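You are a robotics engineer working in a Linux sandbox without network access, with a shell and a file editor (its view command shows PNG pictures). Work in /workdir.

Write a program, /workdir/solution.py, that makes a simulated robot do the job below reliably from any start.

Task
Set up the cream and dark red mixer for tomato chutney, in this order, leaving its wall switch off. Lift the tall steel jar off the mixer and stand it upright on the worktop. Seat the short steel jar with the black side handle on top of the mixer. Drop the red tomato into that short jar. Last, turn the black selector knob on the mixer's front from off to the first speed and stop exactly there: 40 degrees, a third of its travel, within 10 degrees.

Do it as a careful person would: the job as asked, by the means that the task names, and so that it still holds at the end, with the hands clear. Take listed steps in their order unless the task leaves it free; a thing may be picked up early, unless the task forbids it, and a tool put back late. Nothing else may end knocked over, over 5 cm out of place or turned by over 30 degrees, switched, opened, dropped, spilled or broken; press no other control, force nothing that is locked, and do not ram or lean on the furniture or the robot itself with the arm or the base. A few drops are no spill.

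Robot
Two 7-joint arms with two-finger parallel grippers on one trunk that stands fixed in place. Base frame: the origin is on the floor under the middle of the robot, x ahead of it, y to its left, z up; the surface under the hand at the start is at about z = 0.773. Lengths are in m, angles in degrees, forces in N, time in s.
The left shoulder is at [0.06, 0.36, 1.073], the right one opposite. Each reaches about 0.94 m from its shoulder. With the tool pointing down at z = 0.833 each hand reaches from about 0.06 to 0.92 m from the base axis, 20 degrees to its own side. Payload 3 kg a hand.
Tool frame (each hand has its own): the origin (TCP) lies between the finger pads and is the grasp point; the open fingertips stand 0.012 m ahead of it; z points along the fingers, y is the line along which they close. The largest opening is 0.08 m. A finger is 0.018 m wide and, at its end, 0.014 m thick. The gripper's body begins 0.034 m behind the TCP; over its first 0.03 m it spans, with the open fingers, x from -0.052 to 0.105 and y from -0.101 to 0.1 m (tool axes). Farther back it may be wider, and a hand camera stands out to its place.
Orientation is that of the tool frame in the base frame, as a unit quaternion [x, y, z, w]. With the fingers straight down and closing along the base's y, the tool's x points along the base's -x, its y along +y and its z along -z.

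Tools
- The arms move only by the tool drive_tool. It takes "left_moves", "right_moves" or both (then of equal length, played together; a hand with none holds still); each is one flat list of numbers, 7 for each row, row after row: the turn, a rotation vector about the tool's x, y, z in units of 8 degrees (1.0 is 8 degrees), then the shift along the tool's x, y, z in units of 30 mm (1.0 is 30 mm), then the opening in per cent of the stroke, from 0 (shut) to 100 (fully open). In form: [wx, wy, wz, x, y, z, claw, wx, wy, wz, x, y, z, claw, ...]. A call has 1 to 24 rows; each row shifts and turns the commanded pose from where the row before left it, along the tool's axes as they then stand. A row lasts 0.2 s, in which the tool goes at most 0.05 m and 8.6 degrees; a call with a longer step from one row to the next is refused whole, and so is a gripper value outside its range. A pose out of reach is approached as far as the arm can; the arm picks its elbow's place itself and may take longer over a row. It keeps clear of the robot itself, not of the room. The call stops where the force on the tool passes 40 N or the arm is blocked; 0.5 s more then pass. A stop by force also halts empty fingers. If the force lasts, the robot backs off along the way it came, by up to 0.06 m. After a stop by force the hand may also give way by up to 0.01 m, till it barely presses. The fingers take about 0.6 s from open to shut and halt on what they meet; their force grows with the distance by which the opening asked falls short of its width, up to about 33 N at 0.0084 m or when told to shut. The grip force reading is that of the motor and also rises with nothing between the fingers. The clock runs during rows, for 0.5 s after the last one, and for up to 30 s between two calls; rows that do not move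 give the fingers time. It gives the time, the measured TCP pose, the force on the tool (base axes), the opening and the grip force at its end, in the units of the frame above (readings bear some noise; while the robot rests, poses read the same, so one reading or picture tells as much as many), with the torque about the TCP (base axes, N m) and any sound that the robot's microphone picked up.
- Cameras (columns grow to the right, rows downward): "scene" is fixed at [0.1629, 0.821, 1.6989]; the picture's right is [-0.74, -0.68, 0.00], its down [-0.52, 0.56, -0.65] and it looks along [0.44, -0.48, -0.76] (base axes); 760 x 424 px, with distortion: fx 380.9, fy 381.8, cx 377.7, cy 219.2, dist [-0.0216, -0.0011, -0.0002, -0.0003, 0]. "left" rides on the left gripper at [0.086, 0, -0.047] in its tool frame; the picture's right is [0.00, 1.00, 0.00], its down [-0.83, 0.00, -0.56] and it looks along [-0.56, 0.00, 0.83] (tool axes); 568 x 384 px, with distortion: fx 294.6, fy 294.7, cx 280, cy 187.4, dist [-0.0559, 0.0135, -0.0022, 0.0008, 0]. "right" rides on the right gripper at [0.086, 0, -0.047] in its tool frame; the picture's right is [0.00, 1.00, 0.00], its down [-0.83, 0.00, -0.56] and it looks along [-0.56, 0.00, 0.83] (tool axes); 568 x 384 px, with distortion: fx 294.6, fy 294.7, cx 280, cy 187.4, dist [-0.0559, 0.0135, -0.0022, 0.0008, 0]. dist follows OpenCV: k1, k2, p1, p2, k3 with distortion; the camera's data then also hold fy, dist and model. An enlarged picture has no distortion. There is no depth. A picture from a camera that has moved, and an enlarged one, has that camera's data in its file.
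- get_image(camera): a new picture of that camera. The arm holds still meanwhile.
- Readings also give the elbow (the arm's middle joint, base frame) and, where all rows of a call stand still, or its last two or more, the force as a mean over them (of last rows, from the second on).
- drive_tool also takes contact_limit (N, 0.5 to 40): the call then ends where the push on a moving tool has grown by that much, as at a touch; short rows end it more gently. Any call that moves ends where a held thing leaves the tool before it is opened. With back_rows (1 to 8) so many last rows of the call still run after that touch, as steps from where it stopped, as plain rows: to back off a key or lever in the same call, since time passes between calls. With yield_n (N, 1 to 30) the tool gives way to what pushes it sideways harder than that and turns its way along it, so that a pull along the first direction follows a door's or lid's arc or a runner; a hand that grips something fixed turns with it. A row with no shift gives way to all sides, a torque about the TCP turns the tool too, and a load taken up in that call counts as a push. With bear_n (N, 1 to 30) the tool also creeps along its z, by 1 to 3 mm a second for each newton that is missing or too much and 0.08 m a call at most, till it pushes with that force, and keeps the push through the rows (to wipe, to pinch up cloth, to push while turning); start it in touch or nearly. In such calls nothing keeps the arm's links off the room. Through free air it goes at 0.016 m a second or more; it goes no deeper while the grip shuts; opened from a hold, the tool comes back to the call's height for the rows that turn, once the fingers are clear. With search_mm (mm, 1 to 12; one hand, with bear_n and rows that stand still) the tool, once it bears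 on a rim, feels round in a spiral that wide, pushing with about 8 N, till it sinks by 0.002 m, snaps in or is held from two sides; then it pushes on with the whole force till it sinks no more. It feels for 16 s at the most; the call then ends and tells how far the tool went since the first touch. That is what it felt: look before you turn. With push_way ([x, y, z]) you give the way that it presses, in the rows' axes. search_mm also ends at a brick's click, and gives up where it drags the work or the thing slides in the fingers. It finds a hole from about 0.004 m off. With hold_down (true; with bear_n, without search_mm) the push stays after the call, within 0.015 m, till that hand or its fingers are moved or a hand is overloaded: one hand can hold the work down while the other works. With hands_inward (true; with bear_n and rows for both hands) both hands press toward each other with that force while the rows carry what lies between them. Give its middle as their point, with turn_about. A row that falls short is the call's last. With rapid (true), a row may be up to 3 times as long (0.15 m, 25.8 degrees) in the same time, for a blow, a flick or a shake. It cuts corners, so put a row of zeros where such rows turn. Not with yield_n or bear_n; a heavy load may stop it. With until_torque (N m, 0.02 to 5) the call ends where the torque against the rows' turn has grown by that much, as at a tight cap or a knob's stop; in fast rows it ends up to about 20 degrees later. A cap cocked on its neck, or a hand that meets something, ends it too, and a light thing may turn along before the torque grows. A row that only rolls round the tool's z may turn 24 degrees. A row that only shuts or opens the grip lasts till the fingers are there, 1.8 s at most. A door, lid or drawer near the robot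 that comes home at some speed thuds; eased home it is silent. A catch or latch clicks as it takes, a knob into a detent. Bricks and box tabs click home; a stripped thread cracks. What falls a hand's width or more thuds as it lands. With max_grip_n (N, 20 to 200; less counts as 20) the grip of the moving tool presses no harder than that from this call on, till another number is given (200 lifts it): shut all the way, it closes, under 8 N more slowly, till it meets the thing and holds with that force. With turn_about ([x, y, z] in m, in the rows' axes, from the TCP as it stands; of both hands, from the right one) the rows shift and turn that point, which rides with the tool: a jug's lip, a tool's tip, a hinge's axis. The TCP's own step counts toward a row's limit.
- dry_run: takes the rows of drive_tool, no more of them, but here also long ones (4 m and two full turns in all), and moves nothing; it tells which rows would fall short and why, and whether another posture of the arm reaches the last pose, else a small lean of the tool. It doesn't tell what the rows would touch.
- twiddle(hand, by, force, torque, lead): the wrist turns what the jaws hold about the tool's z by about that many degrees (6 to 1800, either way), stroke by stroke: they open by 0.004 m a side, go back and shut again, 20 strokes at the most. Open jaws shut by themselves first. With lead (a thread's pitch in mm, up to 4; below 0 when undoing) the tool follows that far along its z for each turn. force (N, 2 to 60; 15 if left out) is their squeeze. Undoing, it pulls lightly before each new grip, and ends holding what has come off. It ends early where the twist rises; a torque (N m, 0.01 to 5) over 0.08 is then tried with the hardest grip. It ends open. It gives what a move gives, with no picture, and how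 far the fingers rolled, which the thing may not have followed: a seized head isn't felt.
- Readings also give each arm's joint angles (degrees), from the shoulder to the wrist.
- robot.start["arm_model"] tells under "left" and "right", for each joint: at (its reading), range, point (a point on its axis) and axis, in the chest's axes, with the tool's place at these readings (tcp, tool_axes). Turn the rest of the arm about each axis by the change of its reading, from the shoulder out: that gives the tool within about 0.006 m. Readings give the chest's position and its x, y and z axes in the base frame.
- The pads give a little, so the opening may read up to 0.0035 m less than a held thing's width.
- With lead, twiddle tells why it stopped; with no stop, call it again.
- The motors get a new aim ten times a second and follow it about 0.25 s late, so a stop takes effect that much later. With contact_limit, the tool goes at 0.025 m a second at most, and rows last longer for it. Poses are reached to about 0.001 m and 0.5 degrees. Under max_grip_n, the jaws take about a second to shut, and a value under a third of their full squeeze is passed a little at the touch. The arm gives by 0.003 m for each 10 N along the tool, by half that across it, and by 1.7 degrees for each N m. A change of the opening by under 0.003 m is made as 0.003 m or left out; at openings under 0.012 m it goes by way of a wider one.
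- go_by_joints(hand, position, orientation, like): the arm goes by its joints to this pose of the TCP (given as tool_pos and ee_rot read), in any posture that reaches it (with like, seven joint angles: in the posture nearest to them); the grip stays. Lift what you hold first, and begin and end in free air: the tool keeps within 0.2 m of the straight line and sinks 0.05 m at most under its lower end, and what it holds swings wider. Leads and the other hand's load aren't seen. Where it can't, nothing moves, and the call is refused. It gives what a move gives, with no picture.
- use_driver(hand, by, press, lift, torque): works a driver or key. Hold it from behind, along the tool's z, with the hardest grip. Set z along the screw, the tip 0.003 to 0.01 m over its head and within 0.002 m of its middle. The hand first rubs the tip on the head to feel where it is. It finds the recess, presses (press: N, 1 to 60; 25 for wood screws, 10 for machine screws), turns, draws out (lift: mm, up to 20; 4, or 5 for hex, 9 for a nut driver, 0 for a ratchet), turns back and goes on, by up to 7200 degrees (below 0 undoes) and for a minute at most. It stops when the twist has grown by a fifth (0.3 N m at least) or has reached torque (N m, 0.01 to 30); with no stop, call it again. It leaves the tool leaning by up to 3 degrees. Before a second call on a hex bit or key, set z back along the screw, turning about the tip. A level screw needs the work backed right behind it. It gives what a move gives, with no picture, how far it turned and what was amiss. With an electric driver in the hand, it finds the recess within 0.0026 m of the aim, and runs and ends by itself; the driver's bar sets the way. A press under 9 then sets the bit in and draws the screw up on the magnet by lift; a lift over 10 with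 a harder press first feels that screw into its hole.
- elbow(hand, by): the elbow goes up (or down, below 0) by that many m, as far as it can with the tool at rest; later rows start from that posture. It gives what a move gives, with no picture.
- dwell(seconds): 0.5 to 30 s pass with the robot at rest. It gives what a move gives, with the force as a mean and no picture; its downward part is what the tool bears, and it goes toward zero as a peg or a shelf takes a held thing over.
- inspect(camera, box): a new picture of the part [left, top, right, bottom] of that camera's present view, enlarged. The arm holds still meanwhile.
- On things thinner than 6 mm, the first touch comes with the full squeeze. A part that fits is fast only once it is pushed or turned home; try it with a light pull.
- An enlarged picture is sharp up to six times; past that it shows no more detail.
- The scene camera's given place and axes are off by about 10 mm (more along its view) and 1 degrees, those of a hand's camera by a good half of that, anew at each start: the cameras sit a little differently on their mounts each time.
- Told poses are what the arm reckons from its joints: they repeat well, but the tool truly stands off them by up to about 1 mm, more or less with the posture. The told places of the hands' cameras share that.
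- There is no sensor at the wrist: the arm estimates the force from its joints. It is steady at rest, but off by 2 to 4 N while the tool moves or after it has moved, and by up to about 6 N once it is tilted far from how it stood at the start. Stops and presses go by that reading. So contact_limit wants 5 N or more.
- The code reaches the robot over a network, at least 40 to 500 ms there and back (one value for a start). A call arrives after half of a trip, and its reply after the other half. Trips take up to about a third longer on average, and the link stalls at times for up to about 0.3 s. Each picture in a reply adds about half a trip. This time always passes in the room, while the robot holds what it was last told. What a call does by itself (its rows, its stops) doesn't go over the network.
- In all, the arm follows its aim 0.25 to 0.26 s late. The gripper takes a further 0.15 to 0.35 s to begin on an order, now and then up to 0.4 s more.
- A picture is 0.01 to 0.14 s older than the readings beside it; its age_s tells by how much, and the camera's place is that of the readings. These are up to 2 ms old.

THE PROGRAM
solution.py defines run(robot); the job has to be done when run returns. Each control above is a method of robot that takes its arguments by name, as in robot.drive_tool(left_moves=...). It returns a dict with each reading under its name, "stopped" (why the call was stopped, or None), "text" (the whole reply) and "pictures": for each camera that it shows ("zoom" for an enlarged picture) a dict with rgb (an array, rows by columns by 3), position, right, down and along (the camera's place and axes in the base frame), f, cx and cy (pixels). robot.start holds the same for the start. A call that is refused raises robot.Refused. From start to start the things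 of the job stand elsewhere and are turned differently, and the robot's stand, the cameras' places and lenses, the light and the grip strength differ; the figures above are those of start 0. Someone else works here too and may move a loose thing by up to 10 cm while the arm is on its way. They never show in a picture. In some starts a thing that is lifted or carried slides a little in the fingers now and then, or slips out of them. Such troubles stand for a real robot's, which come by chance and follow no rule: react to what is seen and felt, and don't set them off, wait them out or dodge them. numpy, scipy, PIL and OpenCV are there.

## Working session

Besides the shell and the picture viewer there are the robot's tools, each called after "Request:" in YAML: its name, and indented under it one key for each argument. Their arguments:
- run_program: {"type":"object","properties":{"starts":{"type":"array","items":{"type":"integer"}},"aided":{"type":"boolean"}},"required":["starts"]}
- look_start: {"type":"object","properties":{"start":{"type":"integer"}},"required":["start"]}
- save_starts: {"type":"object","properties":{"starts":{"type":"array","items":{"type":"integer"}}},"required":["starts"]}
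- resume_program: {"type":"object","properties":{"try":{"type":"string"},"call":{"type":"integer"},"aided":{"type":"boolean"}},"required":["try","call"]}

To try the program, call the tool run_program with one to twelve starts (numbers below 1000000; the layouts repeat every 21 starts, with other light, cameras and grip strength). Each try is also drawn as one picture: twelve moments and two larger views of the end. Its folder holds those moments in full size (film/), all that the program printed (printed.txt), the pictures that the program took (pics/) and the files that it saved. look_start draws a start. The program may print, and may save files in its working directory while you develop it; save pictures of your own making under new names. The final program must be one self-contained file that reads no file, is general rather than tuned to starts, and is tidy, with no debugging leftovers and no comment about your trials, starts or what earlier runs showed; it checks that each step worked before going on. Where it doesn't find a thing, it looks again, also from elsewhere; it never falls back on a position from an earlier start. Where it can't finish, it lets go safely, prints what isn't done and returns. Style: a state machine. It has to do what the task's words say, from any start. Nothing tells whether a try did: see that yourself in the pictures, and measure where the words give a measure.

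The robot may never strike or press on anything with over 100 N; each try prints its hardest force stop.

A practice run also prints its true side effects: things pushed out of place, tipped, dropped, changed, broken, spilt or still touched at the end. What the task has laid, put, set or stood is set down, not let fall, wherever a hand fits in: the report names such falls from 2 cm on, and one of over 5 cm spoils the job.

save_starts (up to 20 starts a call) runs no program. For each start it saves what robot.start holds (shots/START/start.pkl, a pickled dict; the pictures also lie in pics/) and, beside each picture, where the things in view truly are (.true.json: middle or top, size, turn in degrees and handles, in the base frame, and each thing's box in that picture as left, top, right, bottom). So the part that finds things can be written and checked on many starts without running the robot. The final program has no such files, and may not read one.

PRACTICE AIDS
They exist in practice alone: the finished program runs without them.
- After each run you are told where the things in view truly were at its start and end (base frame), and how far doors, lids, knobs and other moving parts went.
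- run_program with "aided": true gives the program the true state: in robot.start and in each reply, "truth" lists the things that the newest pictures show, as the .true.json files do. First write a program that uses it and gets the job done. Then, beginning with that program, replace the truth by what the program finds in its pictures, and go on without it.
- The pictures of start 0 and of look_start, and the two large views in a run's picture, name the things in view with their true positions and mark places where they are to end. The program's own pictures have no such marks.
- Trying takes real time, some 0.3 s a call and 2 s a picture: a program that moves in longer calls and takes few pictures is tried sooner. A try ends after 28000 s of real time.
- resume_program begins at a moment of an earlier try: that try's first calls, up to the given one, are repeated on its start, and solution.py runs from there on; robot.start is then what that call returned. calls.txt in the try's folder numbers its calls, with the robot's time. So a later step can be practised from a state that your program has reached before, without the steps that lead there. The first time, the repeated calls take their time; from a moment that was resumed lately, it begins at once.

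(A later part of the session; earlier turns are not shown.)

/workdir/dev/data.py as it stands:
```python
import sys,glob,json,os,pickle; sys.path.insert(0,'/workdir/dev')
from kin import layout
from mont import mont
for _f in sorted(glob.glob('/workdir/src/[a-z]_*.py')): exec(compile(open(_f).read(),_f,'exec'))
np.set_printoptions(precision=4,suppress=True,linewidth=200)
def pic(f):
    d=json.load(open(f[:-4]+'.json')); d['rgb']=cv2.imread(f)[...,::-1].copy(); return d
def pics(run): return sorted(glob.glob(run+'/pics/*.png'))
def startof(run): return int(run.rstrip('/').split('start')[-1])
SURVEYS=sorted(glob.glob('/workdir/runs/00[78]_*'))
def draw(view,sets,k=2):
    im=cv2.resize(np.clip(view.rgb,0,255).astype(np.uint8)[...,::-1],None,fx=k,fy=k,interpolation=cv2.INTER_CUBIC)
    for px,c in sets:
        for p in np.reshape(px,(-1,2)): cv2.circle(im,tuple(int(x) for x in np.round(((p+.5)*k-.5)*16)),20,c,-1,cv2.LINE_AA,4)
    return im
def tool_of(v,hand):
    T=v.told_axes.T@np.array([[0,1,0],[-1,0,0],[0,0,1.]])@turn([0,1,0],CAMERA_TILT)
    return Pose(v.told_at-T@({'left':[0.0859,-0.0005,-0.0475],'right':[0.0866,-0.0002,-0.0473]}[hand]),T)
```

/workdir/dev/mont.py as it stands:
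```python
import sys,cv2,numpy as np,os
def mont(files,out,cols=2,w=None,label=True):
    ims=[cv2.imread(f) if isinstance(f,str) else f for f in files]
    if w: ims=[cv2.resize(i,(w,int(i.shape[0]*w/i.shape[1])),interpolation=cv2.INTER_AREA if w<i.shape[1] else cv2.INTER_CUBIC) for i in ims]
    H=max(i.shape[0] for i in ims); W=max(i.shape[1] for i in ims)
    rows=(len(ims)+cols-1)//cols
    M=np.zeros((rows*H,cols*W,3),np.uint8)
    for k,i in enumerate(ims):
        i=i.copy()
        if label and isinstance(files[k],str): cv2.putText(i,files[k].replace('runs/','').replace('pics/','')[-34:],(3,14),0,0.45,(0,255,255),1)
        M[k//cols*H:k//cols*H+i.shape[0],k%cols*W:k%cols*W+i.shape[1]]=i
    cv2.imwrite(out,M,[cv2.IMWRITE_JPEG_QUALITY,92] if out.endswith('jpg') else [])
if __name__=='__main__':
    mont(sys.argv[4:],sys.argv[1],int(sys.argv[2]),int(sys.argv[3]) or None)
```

```bash
cd /workdir && cat src/f_arm.py && cat src/a_base.py
```

```text
# ---------------------------------------------------------------- moving an arm

class Setback(Exception):
    """A step did not go as planned."""


class Crowded(Setback):
    """The arm has no room for a step."""


# Balls that cover the hand in the tool's axes: x, y, z, radius, the clearance wanted, the way that the jaws move it.
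HAND_BALLS = np.array(
    [(0.0, side * 0.007, 0.003, 0.011, 0.008, side) for side in (-1, 1)]
    + [(0.0, side * 0.013, -0.02, 0.014, 0.008, side) for side in (-1, 1)]
    + [(0.0, y, z, radius, 0.02, 0) for y in span(0.078, 0.039) for z, radius in ((-0.058, 0.025), (-0.085, 0.03))]
    + [(-0.028, 0.0, -0.062, 0.024, 0.02, 0), (0.048, 0.0, -0.065, 0.025, 0.02, 0), (0.084, 0.0, -0.06, 0.027, 0.02, 0)]
    + [(0.0, 0.0, z, 0.056, 0.035, 0) for z in (-0.135, -0.185, -0.235)])
RADII = np.r_[HAND_BALLS[:, 3], 0.065, 0.065, 0.08, 0.08, 0.09]
WANTED = np.r_[HAND_BALLS[:, 4], np.full(5, 0.04)]


class Arm:
    """One arm with its gripper and camera."""

    def __init__(self, robot, hand):
        self.robot, self.hand, self.side = robot, hand, 1.0 if hand == "left" else -1.0
        self.chain, self.mount = Chain(robot.start, hand), np.zeros(6)
        self.note(robot.start)
        self.aim, self.opening = self.pose, min(self.width, STROKE)
        self.parked = self.lookout(60.0, 0.36)

    def note(self, reply):
        def reading(name):
            return reply[self.hand + "_" + name]

        self.pose = Pose(reading("tool_pos"), Rotation.from_quat(reading("ee_rot")).as_matrix())
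        self.posture = np.radians(reading("joint angles"))
        self.width, self.squeeze = reading("width"), reading("grip_force")
        return reply

    @property
    def holding(self):
        return self.width > 0.001 and self.squeeze > 1.0

    def bearing(self, point):
        return bearing(point - self.chain.shoulder)

    def lookout(self, outward, distance):
        """A pose high over the worktop, turned by `outward` degrees towards the arm's own side."""
        heading = self.side * outward
        return Pose(self.chain.shoulder + distance * level(heading) + 0.23 * UP, attitude(heading, 85.0))

    def balls(self, postures, opening):
        """Middles of the balls that cover hand, wrist and forearm."""
        tool, points, axes = self.chain.forward(postures)
        hand = HAND_BALLS[:, :3] + vectors(0.0, 0.5 * opening * HAND_BALLS[:, 5], 0.0)
        hand = tool.origin[..., None, :] + hand @ np.swapaxes(tool.axes, -1, -2)
        elbow, wrist, across = points[..., 3, :], points[..., 5, :], 0.05 * axes[..., 5, :]
        arm = [wrist + across, wrist - across] + [wrist + part * (elbow - wrist) for part in (0.3, 0.65, 1.0)]
        return np.concatenate([hand, np.stack(arm, -2)], -2)

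    def drive(self, steps, **options):
        rows = [float(x) for step in steps for x in (*step, 100.0 * self.opening / STROKE)]
        return self.note(self.robot.drive_tool(**{self.hand + "_moves": rows}, **options))

    def glide(self, goal, pace, **options):
        """Eases along a straight line at up to `pace` metres a row; tells why it stopped short, if it did."""
        start = self.aim
        shift, twist = goal.origin - start.origin, np.degrees(rotation_vector(start.axes.T @ goal.axes))
        count = int(1.6 * max(norm(shift) / pace, norm(twist) / min(2.0 + 150.0 * pace, 8.0))) + 1
        calls = -(-count // 24)
        ramp = 0.5 - 0.5 * np.cos(np.linspace(0.0, np.pi, -(-count // calls) + 1))
        for call in range(calls):
            parts = (call + ramp) / calls
            reply = self.drive([(b - a) * np.r_[twist / 8.0, shift @ start.towards(goal, a).axes / 0.03]
                                for a, b in zip(parts, parts[1:])], **options)
            if "out of reach" in reply["text"]:
                self.aim = self.pose
                raise Crowded("a pose was out of reach")
            if reply["stopped"]:
                part = (self.pose.origin - start.origin) @ shift / max(shift @ shift, 1e-9)
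                self.aim = start.towards(goal, part) if norm(shift) > 0.005 else self.pose
                false_alarm = "left the tool" in reply["stopped"] and self.holding
                return self.glide(goal, pace, **options) if false_alarm else reply["stopped"]
        self.aim = goal
        return None

    def move(self, *goals, pace=0.03):
        for goal in goals:
            if self.glide(goal, pace):
                raise Setback("a move was stopped")

    def feel(self, goal):
        """Creeps towards a pose and tells whether it met something; a touch counts once it is felt twice."""
        touch = None
        for _ in range(6):
            stopped = self.glide(goal, 0.005, contact_limit=6.0)
            if not stopped:
                return False
            if "was asked" not in stopped:
                raise Setback("a careful move was stopped")
            if touch is not None and norm(self.pose.origin - touch) < 0.004:
                break
            touch = self.pose.origin
            self.move(self.aim.shifted(0.003 * unit(self.aim.origin - goal.origin)))
        return True

    def creep(self, goal):
        """Creeps to a pose where nothing should be in the way."""
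        if self.feel(goal) and norm(self.pose.origin - goal.origin) > 0.005:
            raise Crowded("the hand met something on its way")

    def rise(self, height):
        """Goes straight up by that much, or as far as the arm reaches."""
        goals = self.aim.raised(np.linspace(0.0, height, 12))
        ease = self.chain.ease(*self.chain.approach(np.tile(self.posture, (12, 1)), goals, 8))
        self.move(goals[int(np.cumprod(ease[1:] > 0).sum())])

    def travel(self, goal, room, *detours):
        """Takes the empty hand to a pose by its joints, directly if that is clear, else by a detour."""
        end, ease = self.chain.solve(goal)
        if ease < 0:
            raise Crowded("a pose was out of reach")
        halfway = self.chain.forward(0.5 * (self.posture + end))[0]
        for detour in (None, *map(halfway.raised, (0.05, -0.05, 0.12, -0.12)), *detours):
            stops = [(detour, self.chain.solve(detour)[0]), (goal, end)] if detour else [(goal, end)]
            corners = [self.posture] + [posture for _, posture in stops]
            way = np.concatenate([np.linspace(a, b, 16)[1:] for a, b in zip(corners, corners[1:])])
            margins = ((room.distance(self.balls(way, self.opening)) - RADII) / np.maximum(WANTED, 0.025)).min(1)
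            trace("travel", len(stops), margins.min(), ease)
            if margins.min() < min(1.0, margins[0] - 0.2, margins[-1] - 0.2):
                continue
            try:
                for stop in stops:
                    self.swing(*stop)
                return
            except self.robot.Refused as refusal:
                trace("refused", refusal)
                continue
        raise Crowded("no clear way was found")

    def swing(self, goal, posture):
        reply = self.note(self.robot.go_by_joints(
            hand=self.hand, position=goal.origin.tolist(), like=np.degrees(posture).tolist(),
            orientation=Rotation.from_matrix(np.array(goal.axes)).as_quat().tolist()))
        self.aim = self.pose if reply["stopped"] else goal
        if reply["stopped"]:
            raise Setback("a move was stopped")

    def set_jaws(self, opening):
        if abs(opening - self.opening) > 0.001:
            self.opening = opening
            self.drive(np.zeros((2, 6)))

    def grip_softly(self, width):
        """Holds a soft thing of about that width with some 12 N.

        Jaws that come to rest just inside a thing take it for rigid and press hard, so they go to
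        the full depth in one step.
        """
        self.set_jaws(width + 0.008)
        opening = width - 0.0078
        for _ in range(3):
            self.set_jaws(opening)
            trace("squeeze", opening, self.width, self.squeeze, self.squeeze, self.squeeze)
            if self.squeeze > 6.0:
                return
            opening -= (11.0 - self.squeeze) / 1700.0
        raise Setback("the grip missed")

    def look(self):
        return View(self.robot.get_image(camera=self.hand)["pictures"][self.hand], self.mount)

    def enlarge(self, view, middle, radius):
        pixel, half = view.project(middle), radius * view.scale(middle)
        if not view.inside(pixel):
            raise Setback("a thing was out of sight")
        box = np.clip([pixel - half, pixel + half], 0, view.size).astype(int).ravel().tolist()
        return View(self.robot.inspect(camera=self.hand, box=box)["pictures"]["zoom"], self.mount)
"""Sets up the mixer for tomato chutney.

A state machine (Job) takes the tall jar off the mixer, seats the short jar, drops the tomato in and
turns the knob to the first speed. One arm works at a time, and things are found with that arm's camera,
which is calibrated against the mixer and the fingers. After each step and after each setback the mixer
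and the worktop are looked at afresh, and what is seen there decides what comes next.

Lengths are in metres and angles in degrees, unless it is said otherwise.
"""

import copy
from collections import namedtuple
from types import SimpleNamespace

import cv2
import numpy as np
from scipy import ndimage
from scipy.optimize import least_squares
from scipy.spatial.transform import Rotation

UP = np.array([0.0, 0.0, 1.0])
ROUGH_WORKTOP = 0.773
STROKE = 0.08
CAMERA_AT = np.array([0.086, 0.0, -0.047])
CAMERA_TILT = 34.2


# ---------------------------------------------------------------- geometry

def turn(axis, degrees):
    """Rotation matrices about a unit axis; axes and angles broadcast."""
    vector = np.radians(degrees)[..., None] * np.asarray(axis, float)
    matrix = Rotation.from_rotvec(vector.reshape(-1, 3)).as_matrix()
    return matrix.reshape(vector.shape + (3,))


def attitude(heading, pitch, roll=0.0):
    """Tool axes for fingers that point `pitch` below level; at roll 180 the camera is on top."""
    return turn(UP, heading) @ turn([0, 1, 0], np.add(pitch, 90.0)) @ turn(UP, roll)


def level(heading):
    angle = np.radians(heading)
    return np.stack([np.cos(angle), np.sin(angle), 0 * angle], -1)


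def bearing(vector):
    return np.degrees(np.arctan2(vector[..., 1], vector[..., 0]))


def wrap(degrees):
    return (degrees + 180.0) % 360.0 - 180.0


def norm(vector):
    return np.linalg.norm(vector, axis=-1)


def unit(vector):
    return vector / np.maximum(norm(vector), 1e-9)[..., None]


def rotation_vector(matrix):
    return Rotation.from_matrix(np.array(matrix).reshape(-1, 3, 3)).as_rotvec().reshape(matrix.shape[:-1])


def combinations(*axes):
    return [grid.ravel() for grid in np.meshgrid(*axes, indexing="ij")]


def span(half, step):
    return step * np.arange(-round(half / step), round(half / step) + 1)


def vectors(x, y, z):
    return np.stack(np.broadcast_arrays(x, y, z), -1).astype(float)


class Pose:
    """An origin and three axes (as columns); both may be stacks of many."""

    def __init__(self, origin, axes):
        shape = np.broadcast_shapes(np.shape(origin)[:-1], np.shape(axes)[:-2])
        self.origin = np.broadcast_to(np.asarray(origin, float), shape + (3,))
        self.axes = np.broadcast_to(axes, shape + (3, 3))

    def __getitem__(self, index):
        return Pose(self.origin[index], self.axes[index])

    def __matmul__(self, other):
        return Pose(self.place(other.origin), self.axes @ other.axes)

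    @property
    def heading(self):
        return bearing(self.axes[..., 0])

    @property
    def tilt(self):
        return np.degrees(np.arccos(np.clip(self.axes[..., 2, 2], -1.0, 1.0)))

    def place(self, local):
        return self.origin + np.einsum("...ij,...j->...i", self.axes, np.asarray(local, float))

    def local(self, points):
        return np.einsum("...ji,...j->...i", self.axes, points - self.origin)

    def inverse(self):
        return Pose(self.local(np.zeros(3)), np.swapaxes(self.axes, -1, -2))

    def shifted(self, shift):
        return Pose(self.origin + shift, self.axes)

    def raised(self, height):
        return self.shifted(vectors(0.0, 0.0, height))

    def turned(self, rotation, pivot):
        return Pose(pivot, rotation) @ self.shifted(-pivot)

    def towards(self, other, part):
        twist = np.degrees(rotation_vector(other.axes @ np.swapaxes(self.axes, -1, -2)))
        return Pose(self.origin + part * (other.origin - self.origin),
                    turn(unit(twist), part * norm(twist)) @ self.axes)


def upright(foot, heading=0.0):
    return Pose(foot, turn(UP, heading))


def viewing_pose(target, distance, heading, dip, roll):
    """The tool pose whose camera looks at `target` from `distance` away, `dip` below level."""
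    camera = attitude(heading, dip, roll)
    axes = camera @ turn([0, 1, 0], CAMERA_TILT)
    return Pose(target - np.asarray(distance)[..., None] * camera[..., 2] - axes @ CAMERA_AT, axes)


# ---------------------------------------------------------------- arm model

class Chain:
    """Kinematics of one arm, for many postures at once (radians)."""

    def __init__(self, start, hand):
        model = start["arm_model"][hand]
        chest, origin = np.array(start["chest axes"]), np.array(start["chest position"])
        self.zero = np.radians(model["at"])
        self.low, self.high = np.radians(model["range"]).T
        self.points = np.array(model["point"]) @ chest + origin
        self.axes = unit(np.array(model["axis"]) @ chest)
        self.tcp = np.array(model["tcp"]) @ chest + origin
        self.tool = (np.array(model["tool_axes"]) @ chest).T
        self.shoulder = self.points[0]

    def forward(self, q):
        """The tool's pose, and a point and the axis of each joint."""
        steps = turn(self.axes, np.degrees(q - self.zero))
        spin, shift = np.broadcast_to(np.eye(3), q.shape[:-1] + (3, 3)), 0.0
        points, axes = [], []
        for i, point in enumerate(self.points):
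            points.append(spin @ point + shift)
            axes.append(spin @ self.axes[i])
            spin = spin @ steps[..., i, :, :]
            shift = points[-1] - spin @ point
        return Pose(spin @ self.tcp + shift, spin @ self.tool), np.stack(points, -2), np.stack(axes, -2)

    def approach(self, q, goal, rounds, tidy=0.0):
        """Least joint motion towards the poses; `tidy` also draws the elbow upright."""
        for _ in range(rounds):
            tool, points, spins = self.forward(q)
            twist = rotation_vector(goal.axes @ np.swapaxes(tool.axes, -1, -2))
            error = np.concatenate([goal.origin - tool.origin, 0.2 * twist], -1)
            columns = np.concatenate([np.cross(spins, tool.origin[..., None, :] - points), 0.2 * spins], -1)
            jacobian = np.swapaxes(columns, -1, -2)
            wish = -tidy * q * [0, 0, 1, 0, 0, 0, 0]
            rest = error[..., None] - jacobian @ wish[..., None]
            step = wish + (columns @ np.linalg.solve(jacobian @ columns + 1e-4 * np.eye(6), rest))[..., 0]
            step /= np.maximum(1.0, np.abs(step).max(-1, keepdims=True) / 0.5)
            q = np.clip(q + step, self.low, self.high)
        return q, norm(error)

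    def ease(self, q, error=0.0):
        """Degrees left to the nearest joint stop, straight elbow or straight wrist."""
        room = np.degrees(np.minimum(q - self.low, self.high - q).min(-1))
        room = np.minimum(room, np.degrees(q[..., 3]) - 27.0)
        room = np.minimum(room, np.degrees(q[..., 5]))
        return np.where(error < 0.002, room, -90.0)

    def solve(self, goal):
        """The easiest elbow-up posture for each pose, and its ease."""
        q = np.zeros((3,) + goal.origin.shape[:-1] + (7,)) + np.radians([0.0, 10, 0, 100, 0, 70, 0])
        q[..., 0] = self.axes[0, 2] * np.radians(bearing(goal.origin - self.shoulder))
        q.T[6] = np.radians([-170.0, -70.0, 30.0])
        q, _ = self.approach(q, goal, 14, tidy=0.7)
        q, error = self.approach(q, goal, 4)
        ease = self.ease(q, error)
        return np.choose(ease.argmax(0)[..., None], q), ease.max(0)

    def follow(self, path):
        """Postures along a list of poses, and the least ease on the way."""
        q, ease = self.solve(path[0])
        postures = []
        for goal in path:
            q, error = self.approach(q, goal, 4)
            postures.append(q)
            ease = np.minimum(ease, self.ease(q, error))
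        return np.array(postures), ease
```

```bash
cd /workdir && ls runs | tail -12; ls runs/066_start435; cat runs/066_start435/printed.txt | head -30; head -30 runs/066_start435/calls.txt | cut -c1-300; cat dev/rec.py; cat dev/z_dev.py; cat build.sh
```

```text
064_start423
065_start423
066_start431
066_start432
066_start433
066_start434
066_start435
066_start436
066_start437
066_start438
066_start439
066_start440
calls.txt
film
film.png
pics
printed.txt
solution.py
Setback in inspect_mixer: a pose was out of reach
Setback in inspect_mixer: a pose was out of reach
Setback in inspect_mixer: a pose was out of reach
Setback in inspect_mixer: a pose was out of reach
Setback in inspect_mixer: a pose was out of reach
Setback in inspect_mixer: a pose was out of reach
Setback in inspect_mixer: a pose was out of reach
Setback in inspect_mixer: a pose was out of reach
Setback in inspect_mixer: a pose was out of reach
Setback in inspect_mixer: a pose was out of reach
Setback in inspect_mixer: a pose was out of reach
Setback in inspect_mixer: a pose was out of reach
Setback in inspect_mixer: a pose was out of reach
Setback in inspect_mixer: a pose was out of reach
Not done: stand the tall jar on the worktop
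Not done: seat the short jar on the mixer
Not done: drop the tomato into the short jar
Not done: turn the knob to the first speed
1 0.1 s get_image
2 0.6 s get_image
3 4.4 s go_by_joints
4 6.8 s go_by_joints
5 7.1 s get_image
6 7.4 s inspect
7 9.7 s go_by_joints
8 10.0 s get_image
9 10.3 s inspect
10 13.3 s go_by_joints
11 13.6 s get_image
12 13.9 s inspect
13 18.1 s go_by_joints
14 18.3 s get_image
15 18.7 s inspect
16 20.9 s go_by_joints
17 21.1 s get_image
18 21.5 s inspect
19 24.4 s go_by_joints
20 24.7 s get_image
21 25.1 s inspect
22 29.1 s go_by_joints
23 29.4 s get_image
24 29.8 s inspect
25 32.0 s go_by_joints
26 32.3 s get_image
27 32.6 s inspect
28 35.6 s go_by_joints
29 35.9 s get_image
30 36.2 s inspect
import builtins
LOG=[]
builtins.trace=lambda *a:LOG.append(a)
from data import *
def load(run):
    run=run if run.startswith('/') else '/workdir/runs/'+run
    R=pickle.load(open(run+'/rec.pkl','rb')); P=pics(run)[-len(R):]; assert len(P)==len(R),(len(P),len(R))
    out=[]
    for i,(r,f) in enumerate(zip(R,P)):
        r=SimpleNamespace(**r); r.i=i; r.file=f; r.run=os.path.basename(run); r.tool=Pose(*r.tool); r.T={t['name']:t for t in r.truth or []}
        r.mixer,_,r.tall,r.short,r.tomato=[None if t is None else Pose(*t) for t in r.things]
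        r.plan=r.plan and SimpleNamespace(**{k:Pose(*v) for k,v in r.plan.items()})
        r.view=(lambda r=r:View(dict(r.cam,rgb=cv2.imread(r.file)[...,::-1].copy()),r.mount)); out.append(r)
    return out
def runs(pat): return [d for d in sorted(glob.glob('/workdir/runs/'+pat)) if os.path.exists(d+'/rec.pkl')]


# ---- development recorder
import pickle as _pickle, time as _time
np.set_printoptions(precision=4, suppress=True, linewidth=200)
_log = open("log.txt", "w", buffering=1)
_rec = []
_state = [None]
def trace(*a):
    if a[0] == "STATE": _state[0] = a[1]
    print(*[round(float(x), 4) if isinstance(x, (float, np.floating)) else x for x in a], file=_log)
class _Spy:
    def __init__(s, robot): s._r = robot; s.job = None
    def __getattr__(s, name):
        f = getattr(s._r, name)
        if name in ("start", "Refused"): return f
        def call(**kw):
            try: r = f(**kw)
            except s._r.Refused as e:
                trace("  REFUSED", name, e); raise
            h = kw.get("hand") or kw.get("camera") or ("left" if "left_moves" in kw else "right")
            if name in ("get_image", "inspect"):
                a = s.job.arm
                p = {k: v for k, v in r["pictures"]["zoom" if name == "inspect" else h].items() if k != "rgb"}
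                _rec.append(dict(state=_state[0], kind=name, hand=h, cam=p, mount=a.mount.copy(), truth=r.get("truth"),
                                 tool=(np.array(a.pose.origin), np.array(a.pose.axes)), width=a.width,
                                 things=[None if t is None else (np.array(t.origin), np.array(t.axes)) for _, t in s.job.things()],
                                 plan=None if s.job.plan is None else {k: (np.array(v.origin), np.array(v.axes)) for k, v in vars(s.job.plan).items() if isinstance(v, Pose)}))
                trace("  pic", len(_rec) - 1, name, [(t["name"], t.get("centre"), t.get("yaw"), t.get("tilt"), t.get("now"), t.get("foot_top_z")) for t in r.get("truth") or [] if _state[0] not in ("survey", "calibrate") and t["name"] in _WHAT.get(_state[0].split("_")[1], ())])
            else:
                extra = [l for l in r["text"].split("\n") if not l.startswith(("left_", "right_", "time", "chest")) and "joints allow" not in l]
                trace("  " + name[:5], h[0], "t", r["time"], r[h + "_tool_pos"], "F", r[h + "_force"], "w", r[h + "_width"], "g", r[h + "_grip_force"], "q", [round(x) for x in r[h + "_joint angles"]], extra or "")
            return r
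        return call
_WHAT = dict(tall=["tall mixer jar"], short=["small mixer jar"], tomato=["ripe tomato"], knob=["mixer speed knob"], mixer=["tall mixer jar", "small mixer jar", "ripe tomato"])
_glide = Arm.glide
def _g(self, goal, pace, **o):
    out = _glide(self, goal, pace, **o)
    e = 1000 * (self.pose.origin - self.aim.origin); w = np.degrees(rotation_vector(self.aim.axes.T @ self.pose.axes))
    if norm(e) > 1.5 or norm(w) > 0.8: trace("    off", e.round(1), w.round(1))
    return out
Arm.glide = _g
def run(robot):
    spy = _Spy(robot); spy.job = Job(spy)
    try: spy.job.run()
    finally: _pickle.dump(_rec, open("rec.pkl", "wb"))
MOST_ATTEMPTS = 6
#!/bin/sh
cd /workdir && cat src/[a-h]_*.py dev/z_dev.py > solution.py && python3 -m py_compile solution.py
```

Request:
save_starts:
  starts: [435,219,324]

```text
shots/435: start.pkl, pics/000_scene.true.json, pics/000_right.true.json, pics/000_left.true.json
shots/219: start.pkl, pics/000_scene.true.json, pics/000_right.true.json, pics/000_left.true.json
shots/324: start.pkl, pics/000_scene.true.json, pics/000_right.true.json, pics/000_left.true.json
```

```bash
cd /workdir && cat dev/data.py; ls shots | sort -n | tr '\n' ' '; cat shots/435/pics/000_scene.true.json | head -c 2500
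```

```text
import sys,glob,json,os,pickle; sys.path.insert(0,'/workdir/dev')
from kin import layout
from mont import mont
for _f in sorted(glob.glob('/workdir/src/[a-z]_*.py')): exec(compile(open(_f).read(),_f,'exec'))
np.set_printoptions(precision=4,suppress=True,linewidth=200)
def pic(f):
    d=json.load(open(f[:-4]+'.json')); d['rgb']=cv2.imread(f)[...,::-1].copy(); return d
def pics(run): return sorted(glob.glob(run+'/pics/*.png'))
def startof(run): return int(run.rstrip('/').split('start')[-1])
SURVEYS=sorted(glob.glob('/workdir/runs/00[78]_*'))
def draw(view,sets,k=2):
    im=cv2.resize(np.clip(view.rgb,0,255).astype(np.uint8)[...,::-1],None,fx=k,fy=k,interpolation=cv2.INTER_CUBIC)
    for px,c in sets:
        for p in np.reshape(px,(-1,2)): cv2.circle(im,tuple(int(x) for x in np.round(((p+.5)*k-.5)*16)),20,c,-1,cv2.LINE_AA,4)
    return im
def tool_of(v,hand):
    T=v.told_axes.T@np.array([[0,1,0],[-1,0,0],[0,0,1.]])@turn([0,1,0],CAMERA_TILT)
    return Pose(v.told_at-T@({'left':[0.0859,-0.0005,-0.0475],'right':[0.0866,-0.0002,-0.0473]}[hand]),T)
0 1 2 3 4 5 6 7 8 9 10 11 12 13 14 15 16 17 18 19 20 219 324 435 {"time_s": 0.0, "things": [{"name": "tall mixer jar", "centre": [0.898, 0.043, 1.029], "size": [0.181, 0.126, 0.17], "yaw": 2.0, "tilt": 0, "foot_top_z": [0.944, 1.115], "box": [452, 198, 525, 287]}, {"name": "main worktop", "top": [0.648, 0.835, 0.784], "size": [0.7, 1.9], "yaw": 2.0}, {"name": "small mixer jar", "centre": [0.608, 0.147, 0.837], "size": [0.156, 0.103, 0.105], "yaw": 96.0, "tilt": 0, "foot_top_z": [0.784, 0.889], "box": [331, 289, 381, 356]}, {"name": "mixer jar seat", "top": [0.874, 0.042, 0.944], "size": [0.104, 0.104], "yaw": 2.0}, {"name": "ripe tomato", "centre": [0.507, 0.367, 0.802], "size": [0.052, 0.052, 0.046], "yaw": -99.0, "tilt":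 22, "foot_top_z": [0.768, 0.837], "box": [264, 269, 284, 291]}, {"name": "mixer speed knob", "centre": [0.762, 0.038, 0.852], "handles": [[0.752, 0.038, 0.852]], "moves": "turns", "axis": [1.0, 0.03, 0.0], "pivot": [0.774, 0.039, 0.852], "now": 0.0, "shut_open": [0.0, 120.0], "box": [423, 310, 441, 329]}, {"name": "pressure cooker lid", "centre": [0.628, -0.313, 1.08], "size": [0.356, 0.202, 0.066], "yaw": 152.0, "tilt": 0, "foot_top_z": [1.047, 1.113], "box": [385, 381, 608, 441]}, {"name": "tea pan", "centre": [0.668, -0.585, 0.966], "size": [0.288, 0.136, 0.1], "yaw": -178.0, "tilt": 0, "foot_top_z": [0.916, 1.017]}, {"name": "small burner knob", "centre": [0.502, -0.591, 0.842], "handles": [[0.492, -0.591, 0.842]], "moves": "turns", "axis": [1.0, 0.03, 0.0], "pivot": [0.514, -0.59, 0.842], "now": 0.0, "shut_open": [0.0, 160.0]}, {"name": "pressure cooker", "centre": [0.639, -0.318, 0.981], "size": [0.38, 0.19, 0.13], "yaw": 152.0, "tilt": 0, "foot_top_z": [0.916, 1.047], "box": [605, 431, 615, 440]}, {"name": "large burner knob", "centre": [0.497, -0.414, 0.842], "handles": [[0.487, -0.415, 0.842]], "moves": "turns", "axis": [1.0, 0.03, 0.0], "pivot": [0.508, -0.414, 0.842], "now": 0.0, "shut_open": [0.0, 160.0]}, {"name": "puri press lid", "centre": [0.676, 0.508, 0.908], "handles": [[0.576, 0.499, 0.923]], "moves": "turns", "axis": [1.0, 0.03, 0.0], "pivot": [0.677, 0.541, 0.82], "now": 110.0, "shut_open": [0.0, 110.0], "box": [268, 171, 337, 216]}, {"name": "brass mortar", "centre": [0.643, 0.365, 0.827], "size": [0.108, 0.103, 0.086], "yaw": 2.0, "tilt": 0, "foot_top_z": [0.784, 0.87], "box": [299, 227, 343, 278]}, {"name": "small mixer jar lid", "centre": [0.458, 0.529, 0.805], "size": [0.116, 0.116, 0.042], "yaw": 2.0, "tilt": 0, "foot_top_z": [0.784, 0.826],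 "box": [212, 233, 256, 266]}, {"
```

View /workdir/runs/066_start435/film.png

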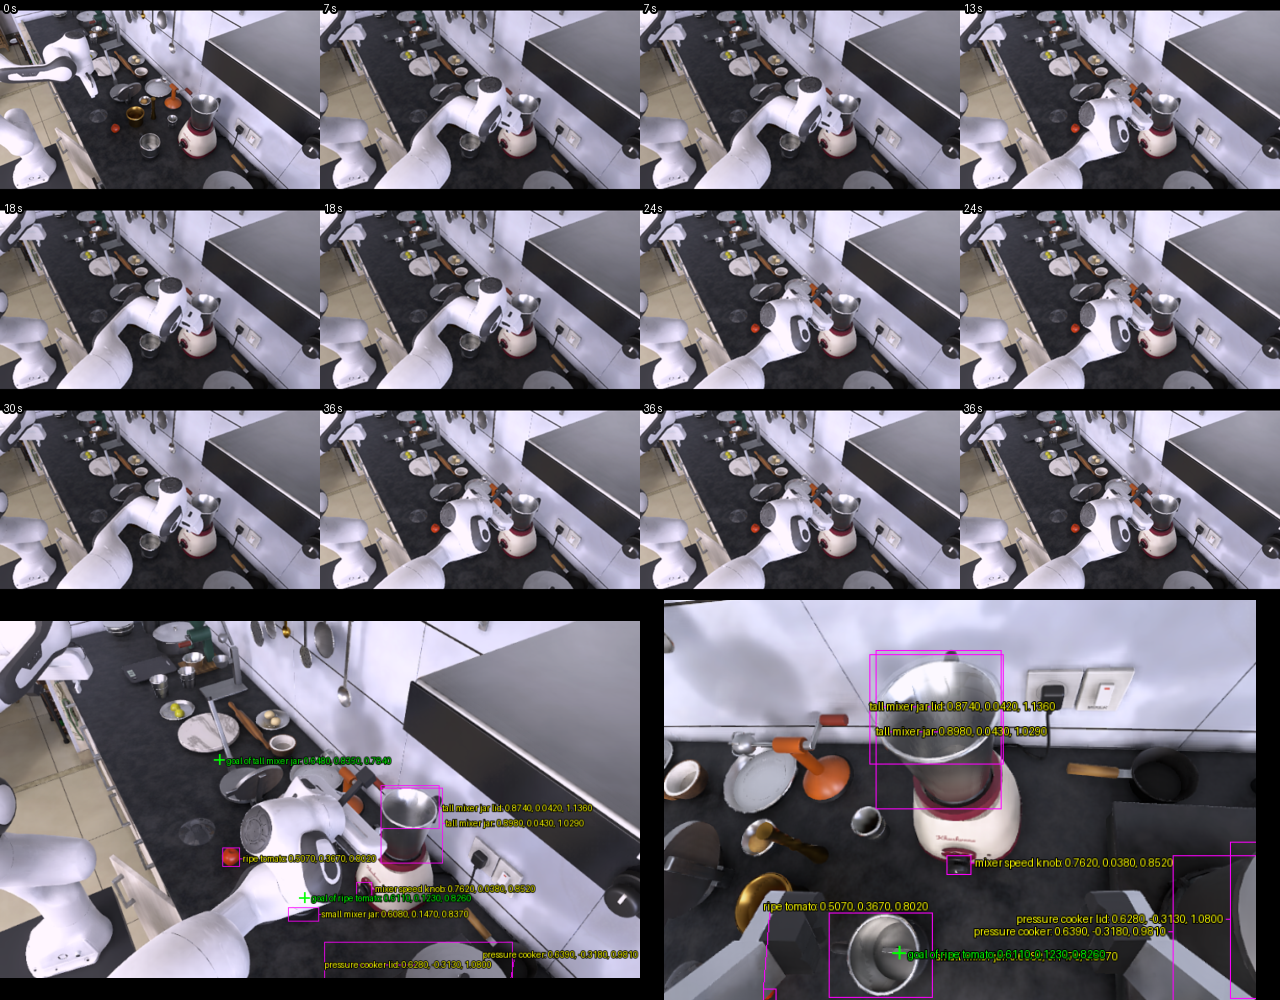

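Request:
save_starts:
  starts: [2000,2001,2002,2003,2004,2005,2006,2007,2008,2009,2010,2011,2012,2013,2014,2015,2016,2017,2018,2019]

```text
shots/2000: start.pkl, pics/000_scene.true.json, pics/000_right.true.json, pics/000_left.true.json
shots/2001: start.pkl, pics/000_scene.true.json, pics/000_right.true.json, pics/000_left.true.json
shots/2002: start.pkl, pics/000_scene.true.json, pics/000_right.true.json, pics/000_left.true.json
shots/2003: start.pkl, pics/000_scene.true.json, pics/000_right.true.json, pics/000_left.true.json
shots/2004: start.pkl, pics/000_scene.true.json, pics/000_right.true.json, pics/000_left.true.json
shots/2005: start.pkl, pics/000_scene.true.json, pics/000_right.true.json, pics/000_left.true.json
shots/2006: start.pkl, pics/000_scene.true.json, pics/000_right.true.json, pics/000_left.true.json
shots/2007: start.pkl, pics/000_scene.true.json, pics/000_right.true.json, pics/000_left.true.json
shots/2008: start.pkl, pics/000_scene.true.json, pics/000_right.true.json, pics/000_left.true.json
shots/2009: start.pkl, pics/000_scene.true.json, pics/000_right.true.json, pics/000_left.true.json
shots/2010: start.pkl, pics/000_scene.true.json, pics/000_right.true.json, pics/000_left.true.json
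shots/2011: start.pkl, pics/000_scene.true.json, pics/000_right.true.json, pics/000_left.true.json
shots/2012: start.pkl, pics/000_scene.true.json, pics/000_right.true.json, pics/000_left.true.json
shots/2013: start.pkl, pics/000_scene.true.json, pics/000_right.true.json, pics/000_left.true.json
shots/2014: start.pkl, pics/000_scene.true.json, pics/000_right.true.json, pics/000_left.true.json
shots/2015: start.pkl, pics/000_scene.true.json, pics/000_right.true.json, pics/000_left.true.json
shots/2016: start.pkl, pics/000_scene.true.json, pics/000_right.true.json, pics/000_left.true.json
shots/2017: start.pkl, pics/000_scene.true.json, pics/000_right.true.json, pics/000_left.true.json
shots/2018: start.pkl, pics/000_scene.true.json, pics/000_right.true.json, pics/000_left.true.json
shots/2019: start.pkl, pics/000_scene.true.json, pics/000_right.true.json, pics/000_left.true.json
```

```bash
cd /workdir && cat src/g_plan.py; cat src/e_room.py
```

```text
# ---------------------------------------------------------------- choosing grips and ways

LID_OPENING, RIM_OPENING, TOMATO_OPENING, KNOB_OPENING = 0.06, 0.03, 0.072, 0.055
FIRST_SPEED = 40.0


def comfort(margin):
    """A steep penalty for a margin near zero that fades out beyond one."""
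    return -np.exp(-2.5 * np.maximum(margin, -4.0))


class Plans:
    """Candidate ways for the tool, given as named stacks of poses and rated for reach and clearance."""

    def __init__(self, arm, room, opening, liking, **poses):
        self.poses, self.opening = poses, opening
        keys = list(poses.values())
        path = [a.towards(b, part) for a, b in zip(keys, keys[1:]) for part in (0.0, 0.5)] + keys[-1:]
        postures, ease = arm.chain.follow(path)
        self.balls = arm.balls(postures, opening)
        margins = ((room.distance(self.balls) - RADII) / WANTED).min(0)
        fingers, rest = margins[:, :4].min(1), margins[:, 4:].min(1)
        self.merit = comfort(ease / 25.0) + comfort(fingers) + comfort(rest) + liking
        self.possible = (ease > 0.0) & (np.minimum(fingers, rest) > -0.25) & (liking > -3.0)
        trace(self.__dict__.update(dev=np.c_[ease, fingers, rest, liking + 0 * ease]) or "plans")

    def rated(self, failures):
        """The merits of the ways that are possible, less a penalty for grips like those that have failed."""
        grips, merit = self.poses["grip"], self.merit
        for grip, penalty in failures:
            unlike = norm(rotation_vector(grips.axes @ grip.axes.T)) + 30.0 * norm(grips.origin - grip.origin)
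            merit = merit - penalty * np.exp(-3.0 * unlike ** 2)
        return np.where(self.possible, merit, -np.inf)

    def best(self, what, failures):
        index = self.rated(failures).argmax()
        trace("plan", what, len(self.merit), self.merit[index], self.dev[index, 0], self.dev[index, 2], self.dev[index, 1], [(name, (pose[index].tilt - 90).round(), bearing(pose[index].axes[:, 1]).round()) for name, pose in self.poses.items() if name in ('grip', 'place')])
        if not self.possible[index]:
            raise Crowded("there is no way to " + what)
        return SimpleNamespace(opening=self.opening, **{name: pose[index] for name, pose in self.poses.items()})

    def merit_beside(self, jars):
        """By how much the best merit changes with the tall jar at each of many places."""
        merits = []
        for index in np.argsort(-self.merit)[:150]:
            balls = self.balls[:, index, :, None]
            distance = np.min([post_distance(balls, *post) for post in posts(TALL_SHAPE, jars)], (0, 1))
            merits.append(self.merit[index] + comfort(((distance.T - RADII) / (WANTED + 0.02)).min(1)))
        return np.max(merits, 0) - self.merit.max()


def carry_margin(room, shape, start, end):
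    """How well the underside of a load clears the room on a straight way."""
    feet = joined([circle(radius + 0.01, 0.0, 8)[0] + [x, 0.0, 0.0]] for x, radius, _ in shape)[0]
    return np.min([room.distance(start.towards(end, part)[:, None].place(feet)).min(1)
                   for part in np.linspace(0.0, 1.0, 12)], 0) / 0.03


def free_spots(room, worktop):
    """Places where the tall jar would stand clear of the worktop's edge and of other things."""
    inland = ndimage.distance_transform_edt(worktop, CELL) > 0.085
    spots = room.frame.place(GRID[::2, ::2][(inland & (np.abs(GRID[..., 1]) < 0.33))[::2, ::2]])
    return spots[room.distance(spots + 0.1 * UP) > 0.085]


def tall_jar_plans(arm, room, jar, spots, later):
    """Ways to lift the tall jar by its lid's knob to one of the spots, leaving room for the `later` plans."""
    if not len(spots):
        raise Crowded("no free spot was found on the worktop")
    swings = span(45, 15)
    spot, swing = combinations(np.arange(len(spots)), swings)
    ends = upright(spots[spot], jar.heading + arm.bearing(spots[spot]) - arm.bearing(jar.origin) + swing)
    liking = sum(plans.merit_beside(ends) for plans in later) - 0.0005 * np.abs(swing)
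    for x, radius, _ in TALL_SHAPE:
        girth = ends[:, None].place(circle(radius, 0.04, 12)[0] + [x, 0.0, 0.0])
        liking = liking + comfort((room.distance(girth).min(1) - 0.012) / 0.02)
    liking = liking - 0.15 * norm(ends.origin - jar.origin)
    ranking = np.arange(len(spots)) * len(swings) + liking.reshape(len(spots), -1).argmax(1)
    ranking = ranking[np.argsort(-liking[ranking])]
    end, pitch, skew = combinations(ranking[:80], np.arange(35.0, 86.0, 10.0), [-20.0, 0.0, 20.0])
    height = LID_DOME + 0.012 * np.sin(np.radians(pitch)) + 0.009 * np.cos(np.radians(pitch))
    grip = Pose(jar.raised(height).origin, attitude(arm.bearing(jar.origin) + skew, pitch, 180.0))
    rise = max(room.frame.origin[2] + COLLAR_TOP + 0.035 - jar.origin[2], 0.05)
    over = ends[end].raised(jar.origin[2] + rise - ends.origin[0, 2])
    liking = (liking[end] + 0.002 * np.minimum(pitch - 70.0, 0.0)
              + comfort(carry_margin(room, TALL_SHAPE, jar.raised(rise), over)))
    return Plans(arm, room, LID_OPENING, liking, entry=grip.raised(rise), grip=grip, lift=grip.raised(rise),
                 over=over @ jar.inverse() @ grip, place=ends[end] @ jar.inverse() @ grip)


def short_jar_plans(arm, room, jar, seat):
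    """Ways to pinch the short jar's wall beside the hand and to carry it onto the seat."""
    pitch, skew, side, end_skew, height = combinations(
        np.arange(50.0, 81.0, 5.0), span(90, 15), [-1.0, 1.0], span(40, 20), [0.07, 0.12])
    heading = arm.bearing(jar.origin) + skew - jar.heading
    depth = 0.037 * np.sin(np.radians(pitch)) - 0.019 * np.cos(np.radians(pitch)) - 0.005
    held = Pose(WALL_RADIUS * level(heading + 90.0 * side) + vectors(0, 0, SHORT_RIM.height - depth),
                attitude(heading, pitch, 180.0))
    seated = upright(seat, arm.bearing(seat) + end_skew - heading)
    lifted = upright(jar.origin, jar.heading).raised(seat[2] + height - jar.origin[2])
    from_handle = np.minimum(np.abs(bearing(held.origin)) - 35.0, np.abs(bearing(held.place(CAMERA_AT))) - 50.0)
    liking = (comfort(from_handle / 20.0) + 12.0 * (np.minimum(depth, 0.027) - 0.027) - 0.3 * height
              + comfort(carry_margin(room, SHORT_SHAPE, lifted, seated.raised(0.06))))
    # Over the seat the jar waits a little aside, so that its black foot shows against the mixer.
    grip, aside = jar @ held, 0.025 * level(bearing(held.place(CAMERA_AT)))
    return Plans(arm, room, RIM_OPENING, liking, entry=(lifted @ held).raised(0.03), grip=grip, lift=lifted @ held,
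                 over=seated.raised(0.06) @ held.shifted(aside), place=seated @ held)


def tomato_plans(arm, room, tomato, mouth):
    """Ways to take the tomato round its middle and to bring it into the mouth of the seated jar."""
    pitch, skew, roll, end_pitch, end_roll = combinations(
        np.arange(50.0, 121.0, 10.0), span(90, 30), np.arange(-60.0, 181.0, 30.0), [55.0, 65.0, 80.0], [0.0, 165.0])
    middle = tomato.origin + (TOMATO_MIDDLE + 0.001) * UP
    grip = Pose(middle, attitude(arm.bearing(middle) + skew, pitch, arm.side * roll))
    place = Pose(mouth - 0.003 * UP, attitude(arm.bearing(mouth), end_pitch, arm.side * end_roll))
    lift = grip.raised(place.origin[:, 2] + 0.065 - grip.origin[:, 2])
    slant = np.abs(grip.axes[:, 2, 1])
    liking = -0.003 * (np.abs(pitch - 90.0) + 85.0 - end_pitch) - 0.5 * slant - 0.001 * np.abs(roll - end_roll)
    return Plans(arm, room, TOMATO_OPENING, liking,
                 entry=lift, grip=grip, lift=lift, over=place.raised(0.065), place=place)


def knob_plans(arm, room, mixer, by):
    """Ways to take the knob between the fingers, from the front and above, and to turn it `by` degrees."""
    pitch, lean = combinations(np.arange(45.0, 76.0, 5.0), span(20, 5))
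    knob, axis = mixer.place(KNOB), mixer.axes[:, 0]
    grip = Pose(knob, turn(axis, lean - 0.5 * by) @ attitude(mixer.heading, pitch))
    turned = grip.turned(turn(axis, by), knob)
    near, clear = (pose.shifted(-0.06 * pose.axes[..., 2]) for pose in (grip, turned))
    return Plans(arm, room, KNOB_OPENING, -0.003 * np.abs(pitch - 58.0) - 0.002 * np.abs(lean),
                 entry=near.raised(0.2), near=near, grip=grip, turned=turned, clear=clear, leave=clear.raised(0.2))


# ---------------------------------------------------------------- what stands on the worktop

CELL = 0.01
GRID_X, GRID_Y, GRID_Z = np.arange(-0.70, 0.20, CELL), np.arange(-0.62, 0.66, CELL), np.arange(0.0, 0.83, CELL)
GRID = vectors(GRID_X[:, None], GRID_Y, 0.0)
LAYERS = np.r_[-0.78, -0.4, -0.2, -0.12, -0.06, 0.0, np.arange(0.02, 0.39, 0.012)]


def texture(view):
    """Local contrast of a hand camera's picture; NaN where the open fingers show."""
    contrast = np.tanh((blur(view.shade, 1.3) - blur(view.shade, 6.0)) / 0.15)
    columns, rows = ((np.arange(view.size[k]) - view.middle[k]) / view.focal[k] for k in (0, 1))
    contrast[(rows[:, None] > 0.30) & (np.abs(columns) > 0.28)] = np.nan
    return contrast


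def sweep(view, views, textures, worktop):
    """Heights above the worktop of what `view` shows, at a third of its size; NaN where unsure."""
    columns, rows = np.meshgrid(np.arange(1, view.size[0], 3), np.arange(1, view.size[1], 3))
    rays = view.rays(np.stack([columns, rows], -1)).reshape(rows.shape + (3,))
    own, agreement = textures[view][rows, columns], []
    for height in LAYERS:
        points = view.at + rays * (worktop + height - view.at[2]) / np.minimum(rays[..., 2:], -0.1)
        matches = []
        for other in (other for other in views if other is not view):
            seen = cv2.remap(textures[other], other.project(points).astype(np.float32), None,
                             cv2.INTER_LINEAR, borderValue=np.nan)
            blind = np.isnan(seen + own)
            a, b = np.where(blind, 0, seen), np.where(blind, 0, own)
            match = 2 * blur(a * b, 2.0) / (blur(a * a + b * b, 2.0) + 0.004)
            matches.append(np.where(blur(blind.astype(np.float32), 1.4) > 0.1, 0, match))
        agreement.append(np.sort(matches, 0)[-2:].mean(0))
    return np.where(np.max(agreement, 0) > 0.65, LAYERS[np.argmax(agreement, 0)], np.nan).astype(np.float32)


def relief(views, mixer):
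    """On the grid: how high things stand, and where there is worktop."""
    textures = {view: texture(view) for view in views}
    on, through = np.zeros((2, len(LAYERS)) + GRID.shape[:2])
    for view in views:
        heights = sweep(view, views, textures, mixer.origin[2])
        for k in np.flatnonzero(LAYERS >= 0):
            pixels = (view.project(mixer.place(GRID + LAYERS[k] * UP)) - 1.0) / 3.0
            seen = cv2.remap(heights, pixels.astype(np.float32), None, cv2.INTER_NEAREST, borderValue=np.nan)
            on[k] += np.abs(seen - LAYERS[k]) < 0.013
            through[k] += seen < LAYERS[k] - 0.013
    solid = (on >= 2) & (on > through)
    pieces, _ = ndimage.label(solid & (LAYERS > 0.025)[:, None, None], np.ones((3, 3, 3)))
    sizeable = (pieces > 0) & (np.bincount(pieces.ravel())[pieces] >= 20)
    heights = (sizeable * (LAYERS - 0.008)[:, None, None]).max(0)
    level_top = np.pad(solid[LAYERS == 0][0] | (heights > 0), 8)
    level_top = ndimage.binary_closing(ndimage.binary_opening(level_top, iterations=2), iterations=5)
    return heights, ndimage.binary_fill_holes(level_top)[8:-8, 8:-8]


# Things of known shape as upright cylinders: x in the thing's own axes, radius, height.
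MIXER_SHAPE = [(0.0, 0.104, 0.05), (0.0, 0.094, 0.11), (0.0, 0.083, 0.16), (0.0, 0.068, COLLAR_TOP)]
KNOB_SHAPE = [(-0.105, 0.024, 0.09)]
TALL_SHAPE = [(0.0, 0.071, 0.19), (0.0, 0.018, 0.213), (0.095, 0.025, 0.165)]
HANDLE_SHAPE = [(0.068, 0.012, 0.096), (0.092, 0.013, 0.096)]
SHORT_SHAPE = [(0.0, 0.055, 0.107)] + HANDLE_SHAPE
TOMATO_SHAPE = [(0.0, 0.028, 0.046)]

# Boxes in the mixer's axes that the arms keep out of, since the survey may miss what is thin, dark or overhead.
KEEP_OUT = {"wall": ((0.145, -1.0, -1.0), (1.0, 1.0, 1.0)),
            "shelf": ((-0.05, -1.0, 0.815), (1.0, 1.0, 1.0)),
            "hood": ((-0.33, -1.0, 0.815), (1.0, -0.2, 1.0)),
            "hob": ((-0.36, -1.0, -1.0), (1.0, -0.21, 0.09)),
            "pots": ((-0.435, -1.0, -1.0), (1.0, -0.295, 0.30)),
            "pot handles": ((-0.435, -1.0, 0.2), (-0.32, -0.235, 0.30)),
            "near utensils": ((-0.135, 0.275, -1.0), (1.0, 1.0, 0.19)),
            "far utensils": ((-0.30, 0.425, -1.0), (1.0, 1.0, 0.21))}


def posts(shape, pose):
    """A shape's cylinders where `pose` puts them, each as the middle of its top and its radius."""
    return [(pose.place([x, 0.0, height]), radius) for x, radius, height in shape] if pose else []


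def post_distance(points, top, radius):
    beside, above = norm((points - top)[..., :2]) - radius, (points - top)[..., 2]
    return np.hypot(np.maximum(beside, 0), np.maximum(above, 0)) + np.minimum(np.maximum(beside, above), 0)


class Room:
    """Distances to what stands round the mixer: a relief of the clutter, and posts for the known things."""

    def __init__(self, mixer, heights=np.zeros(GRID.shape[:2])):
        self.frame, self.posts = mixer, []
        cells = vectors(GRID_X[:, None, None], GRID_Y[:, None], GRID_Z)
        solid = GRID_Z <= heights[..., None] + 0.004
        for low, high in KEEP_OUT.values():
            solid |= ((cells > low) & (cells < high)).all(-1)
        self.field = ndimage.distance_transform_edt(~solid, CELL)

    def plus(self, *more):
        room = copy.copy(self)
        room.posts = sum(more, self.posts)
        return room

    def distance(self, points):
        cells = (self.frame.local(points) - [GRID_X[0], GRID_Y[0], 0.0]) / CELL
        distance = ndimage.map_coordinates(self.field, np.moveaxis(cells, -1, 0), order=1, mode="nearest")
        for post in self.posts:
            distance = np.minimum(distance, post_distance(points, *post))
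        return distance


def clutter(heights, mixer, known):
    """A relief without the known things, slimmed by the margin that stereo matching adds."""
    heights = ndimage.grey_erosion(heights, footprint=ndimage.generate_binary_structure(2, 1))
    for top, radius in known:
        near = norm((mixer.place(GRID) - top)[..., :2]) < radius + 0.032
        height = mixer.local(top)[2]
        heights = np.where(near & (heights < min(height + 0.03, 1.4 * height)), 0.0, heights)
    return heights
```

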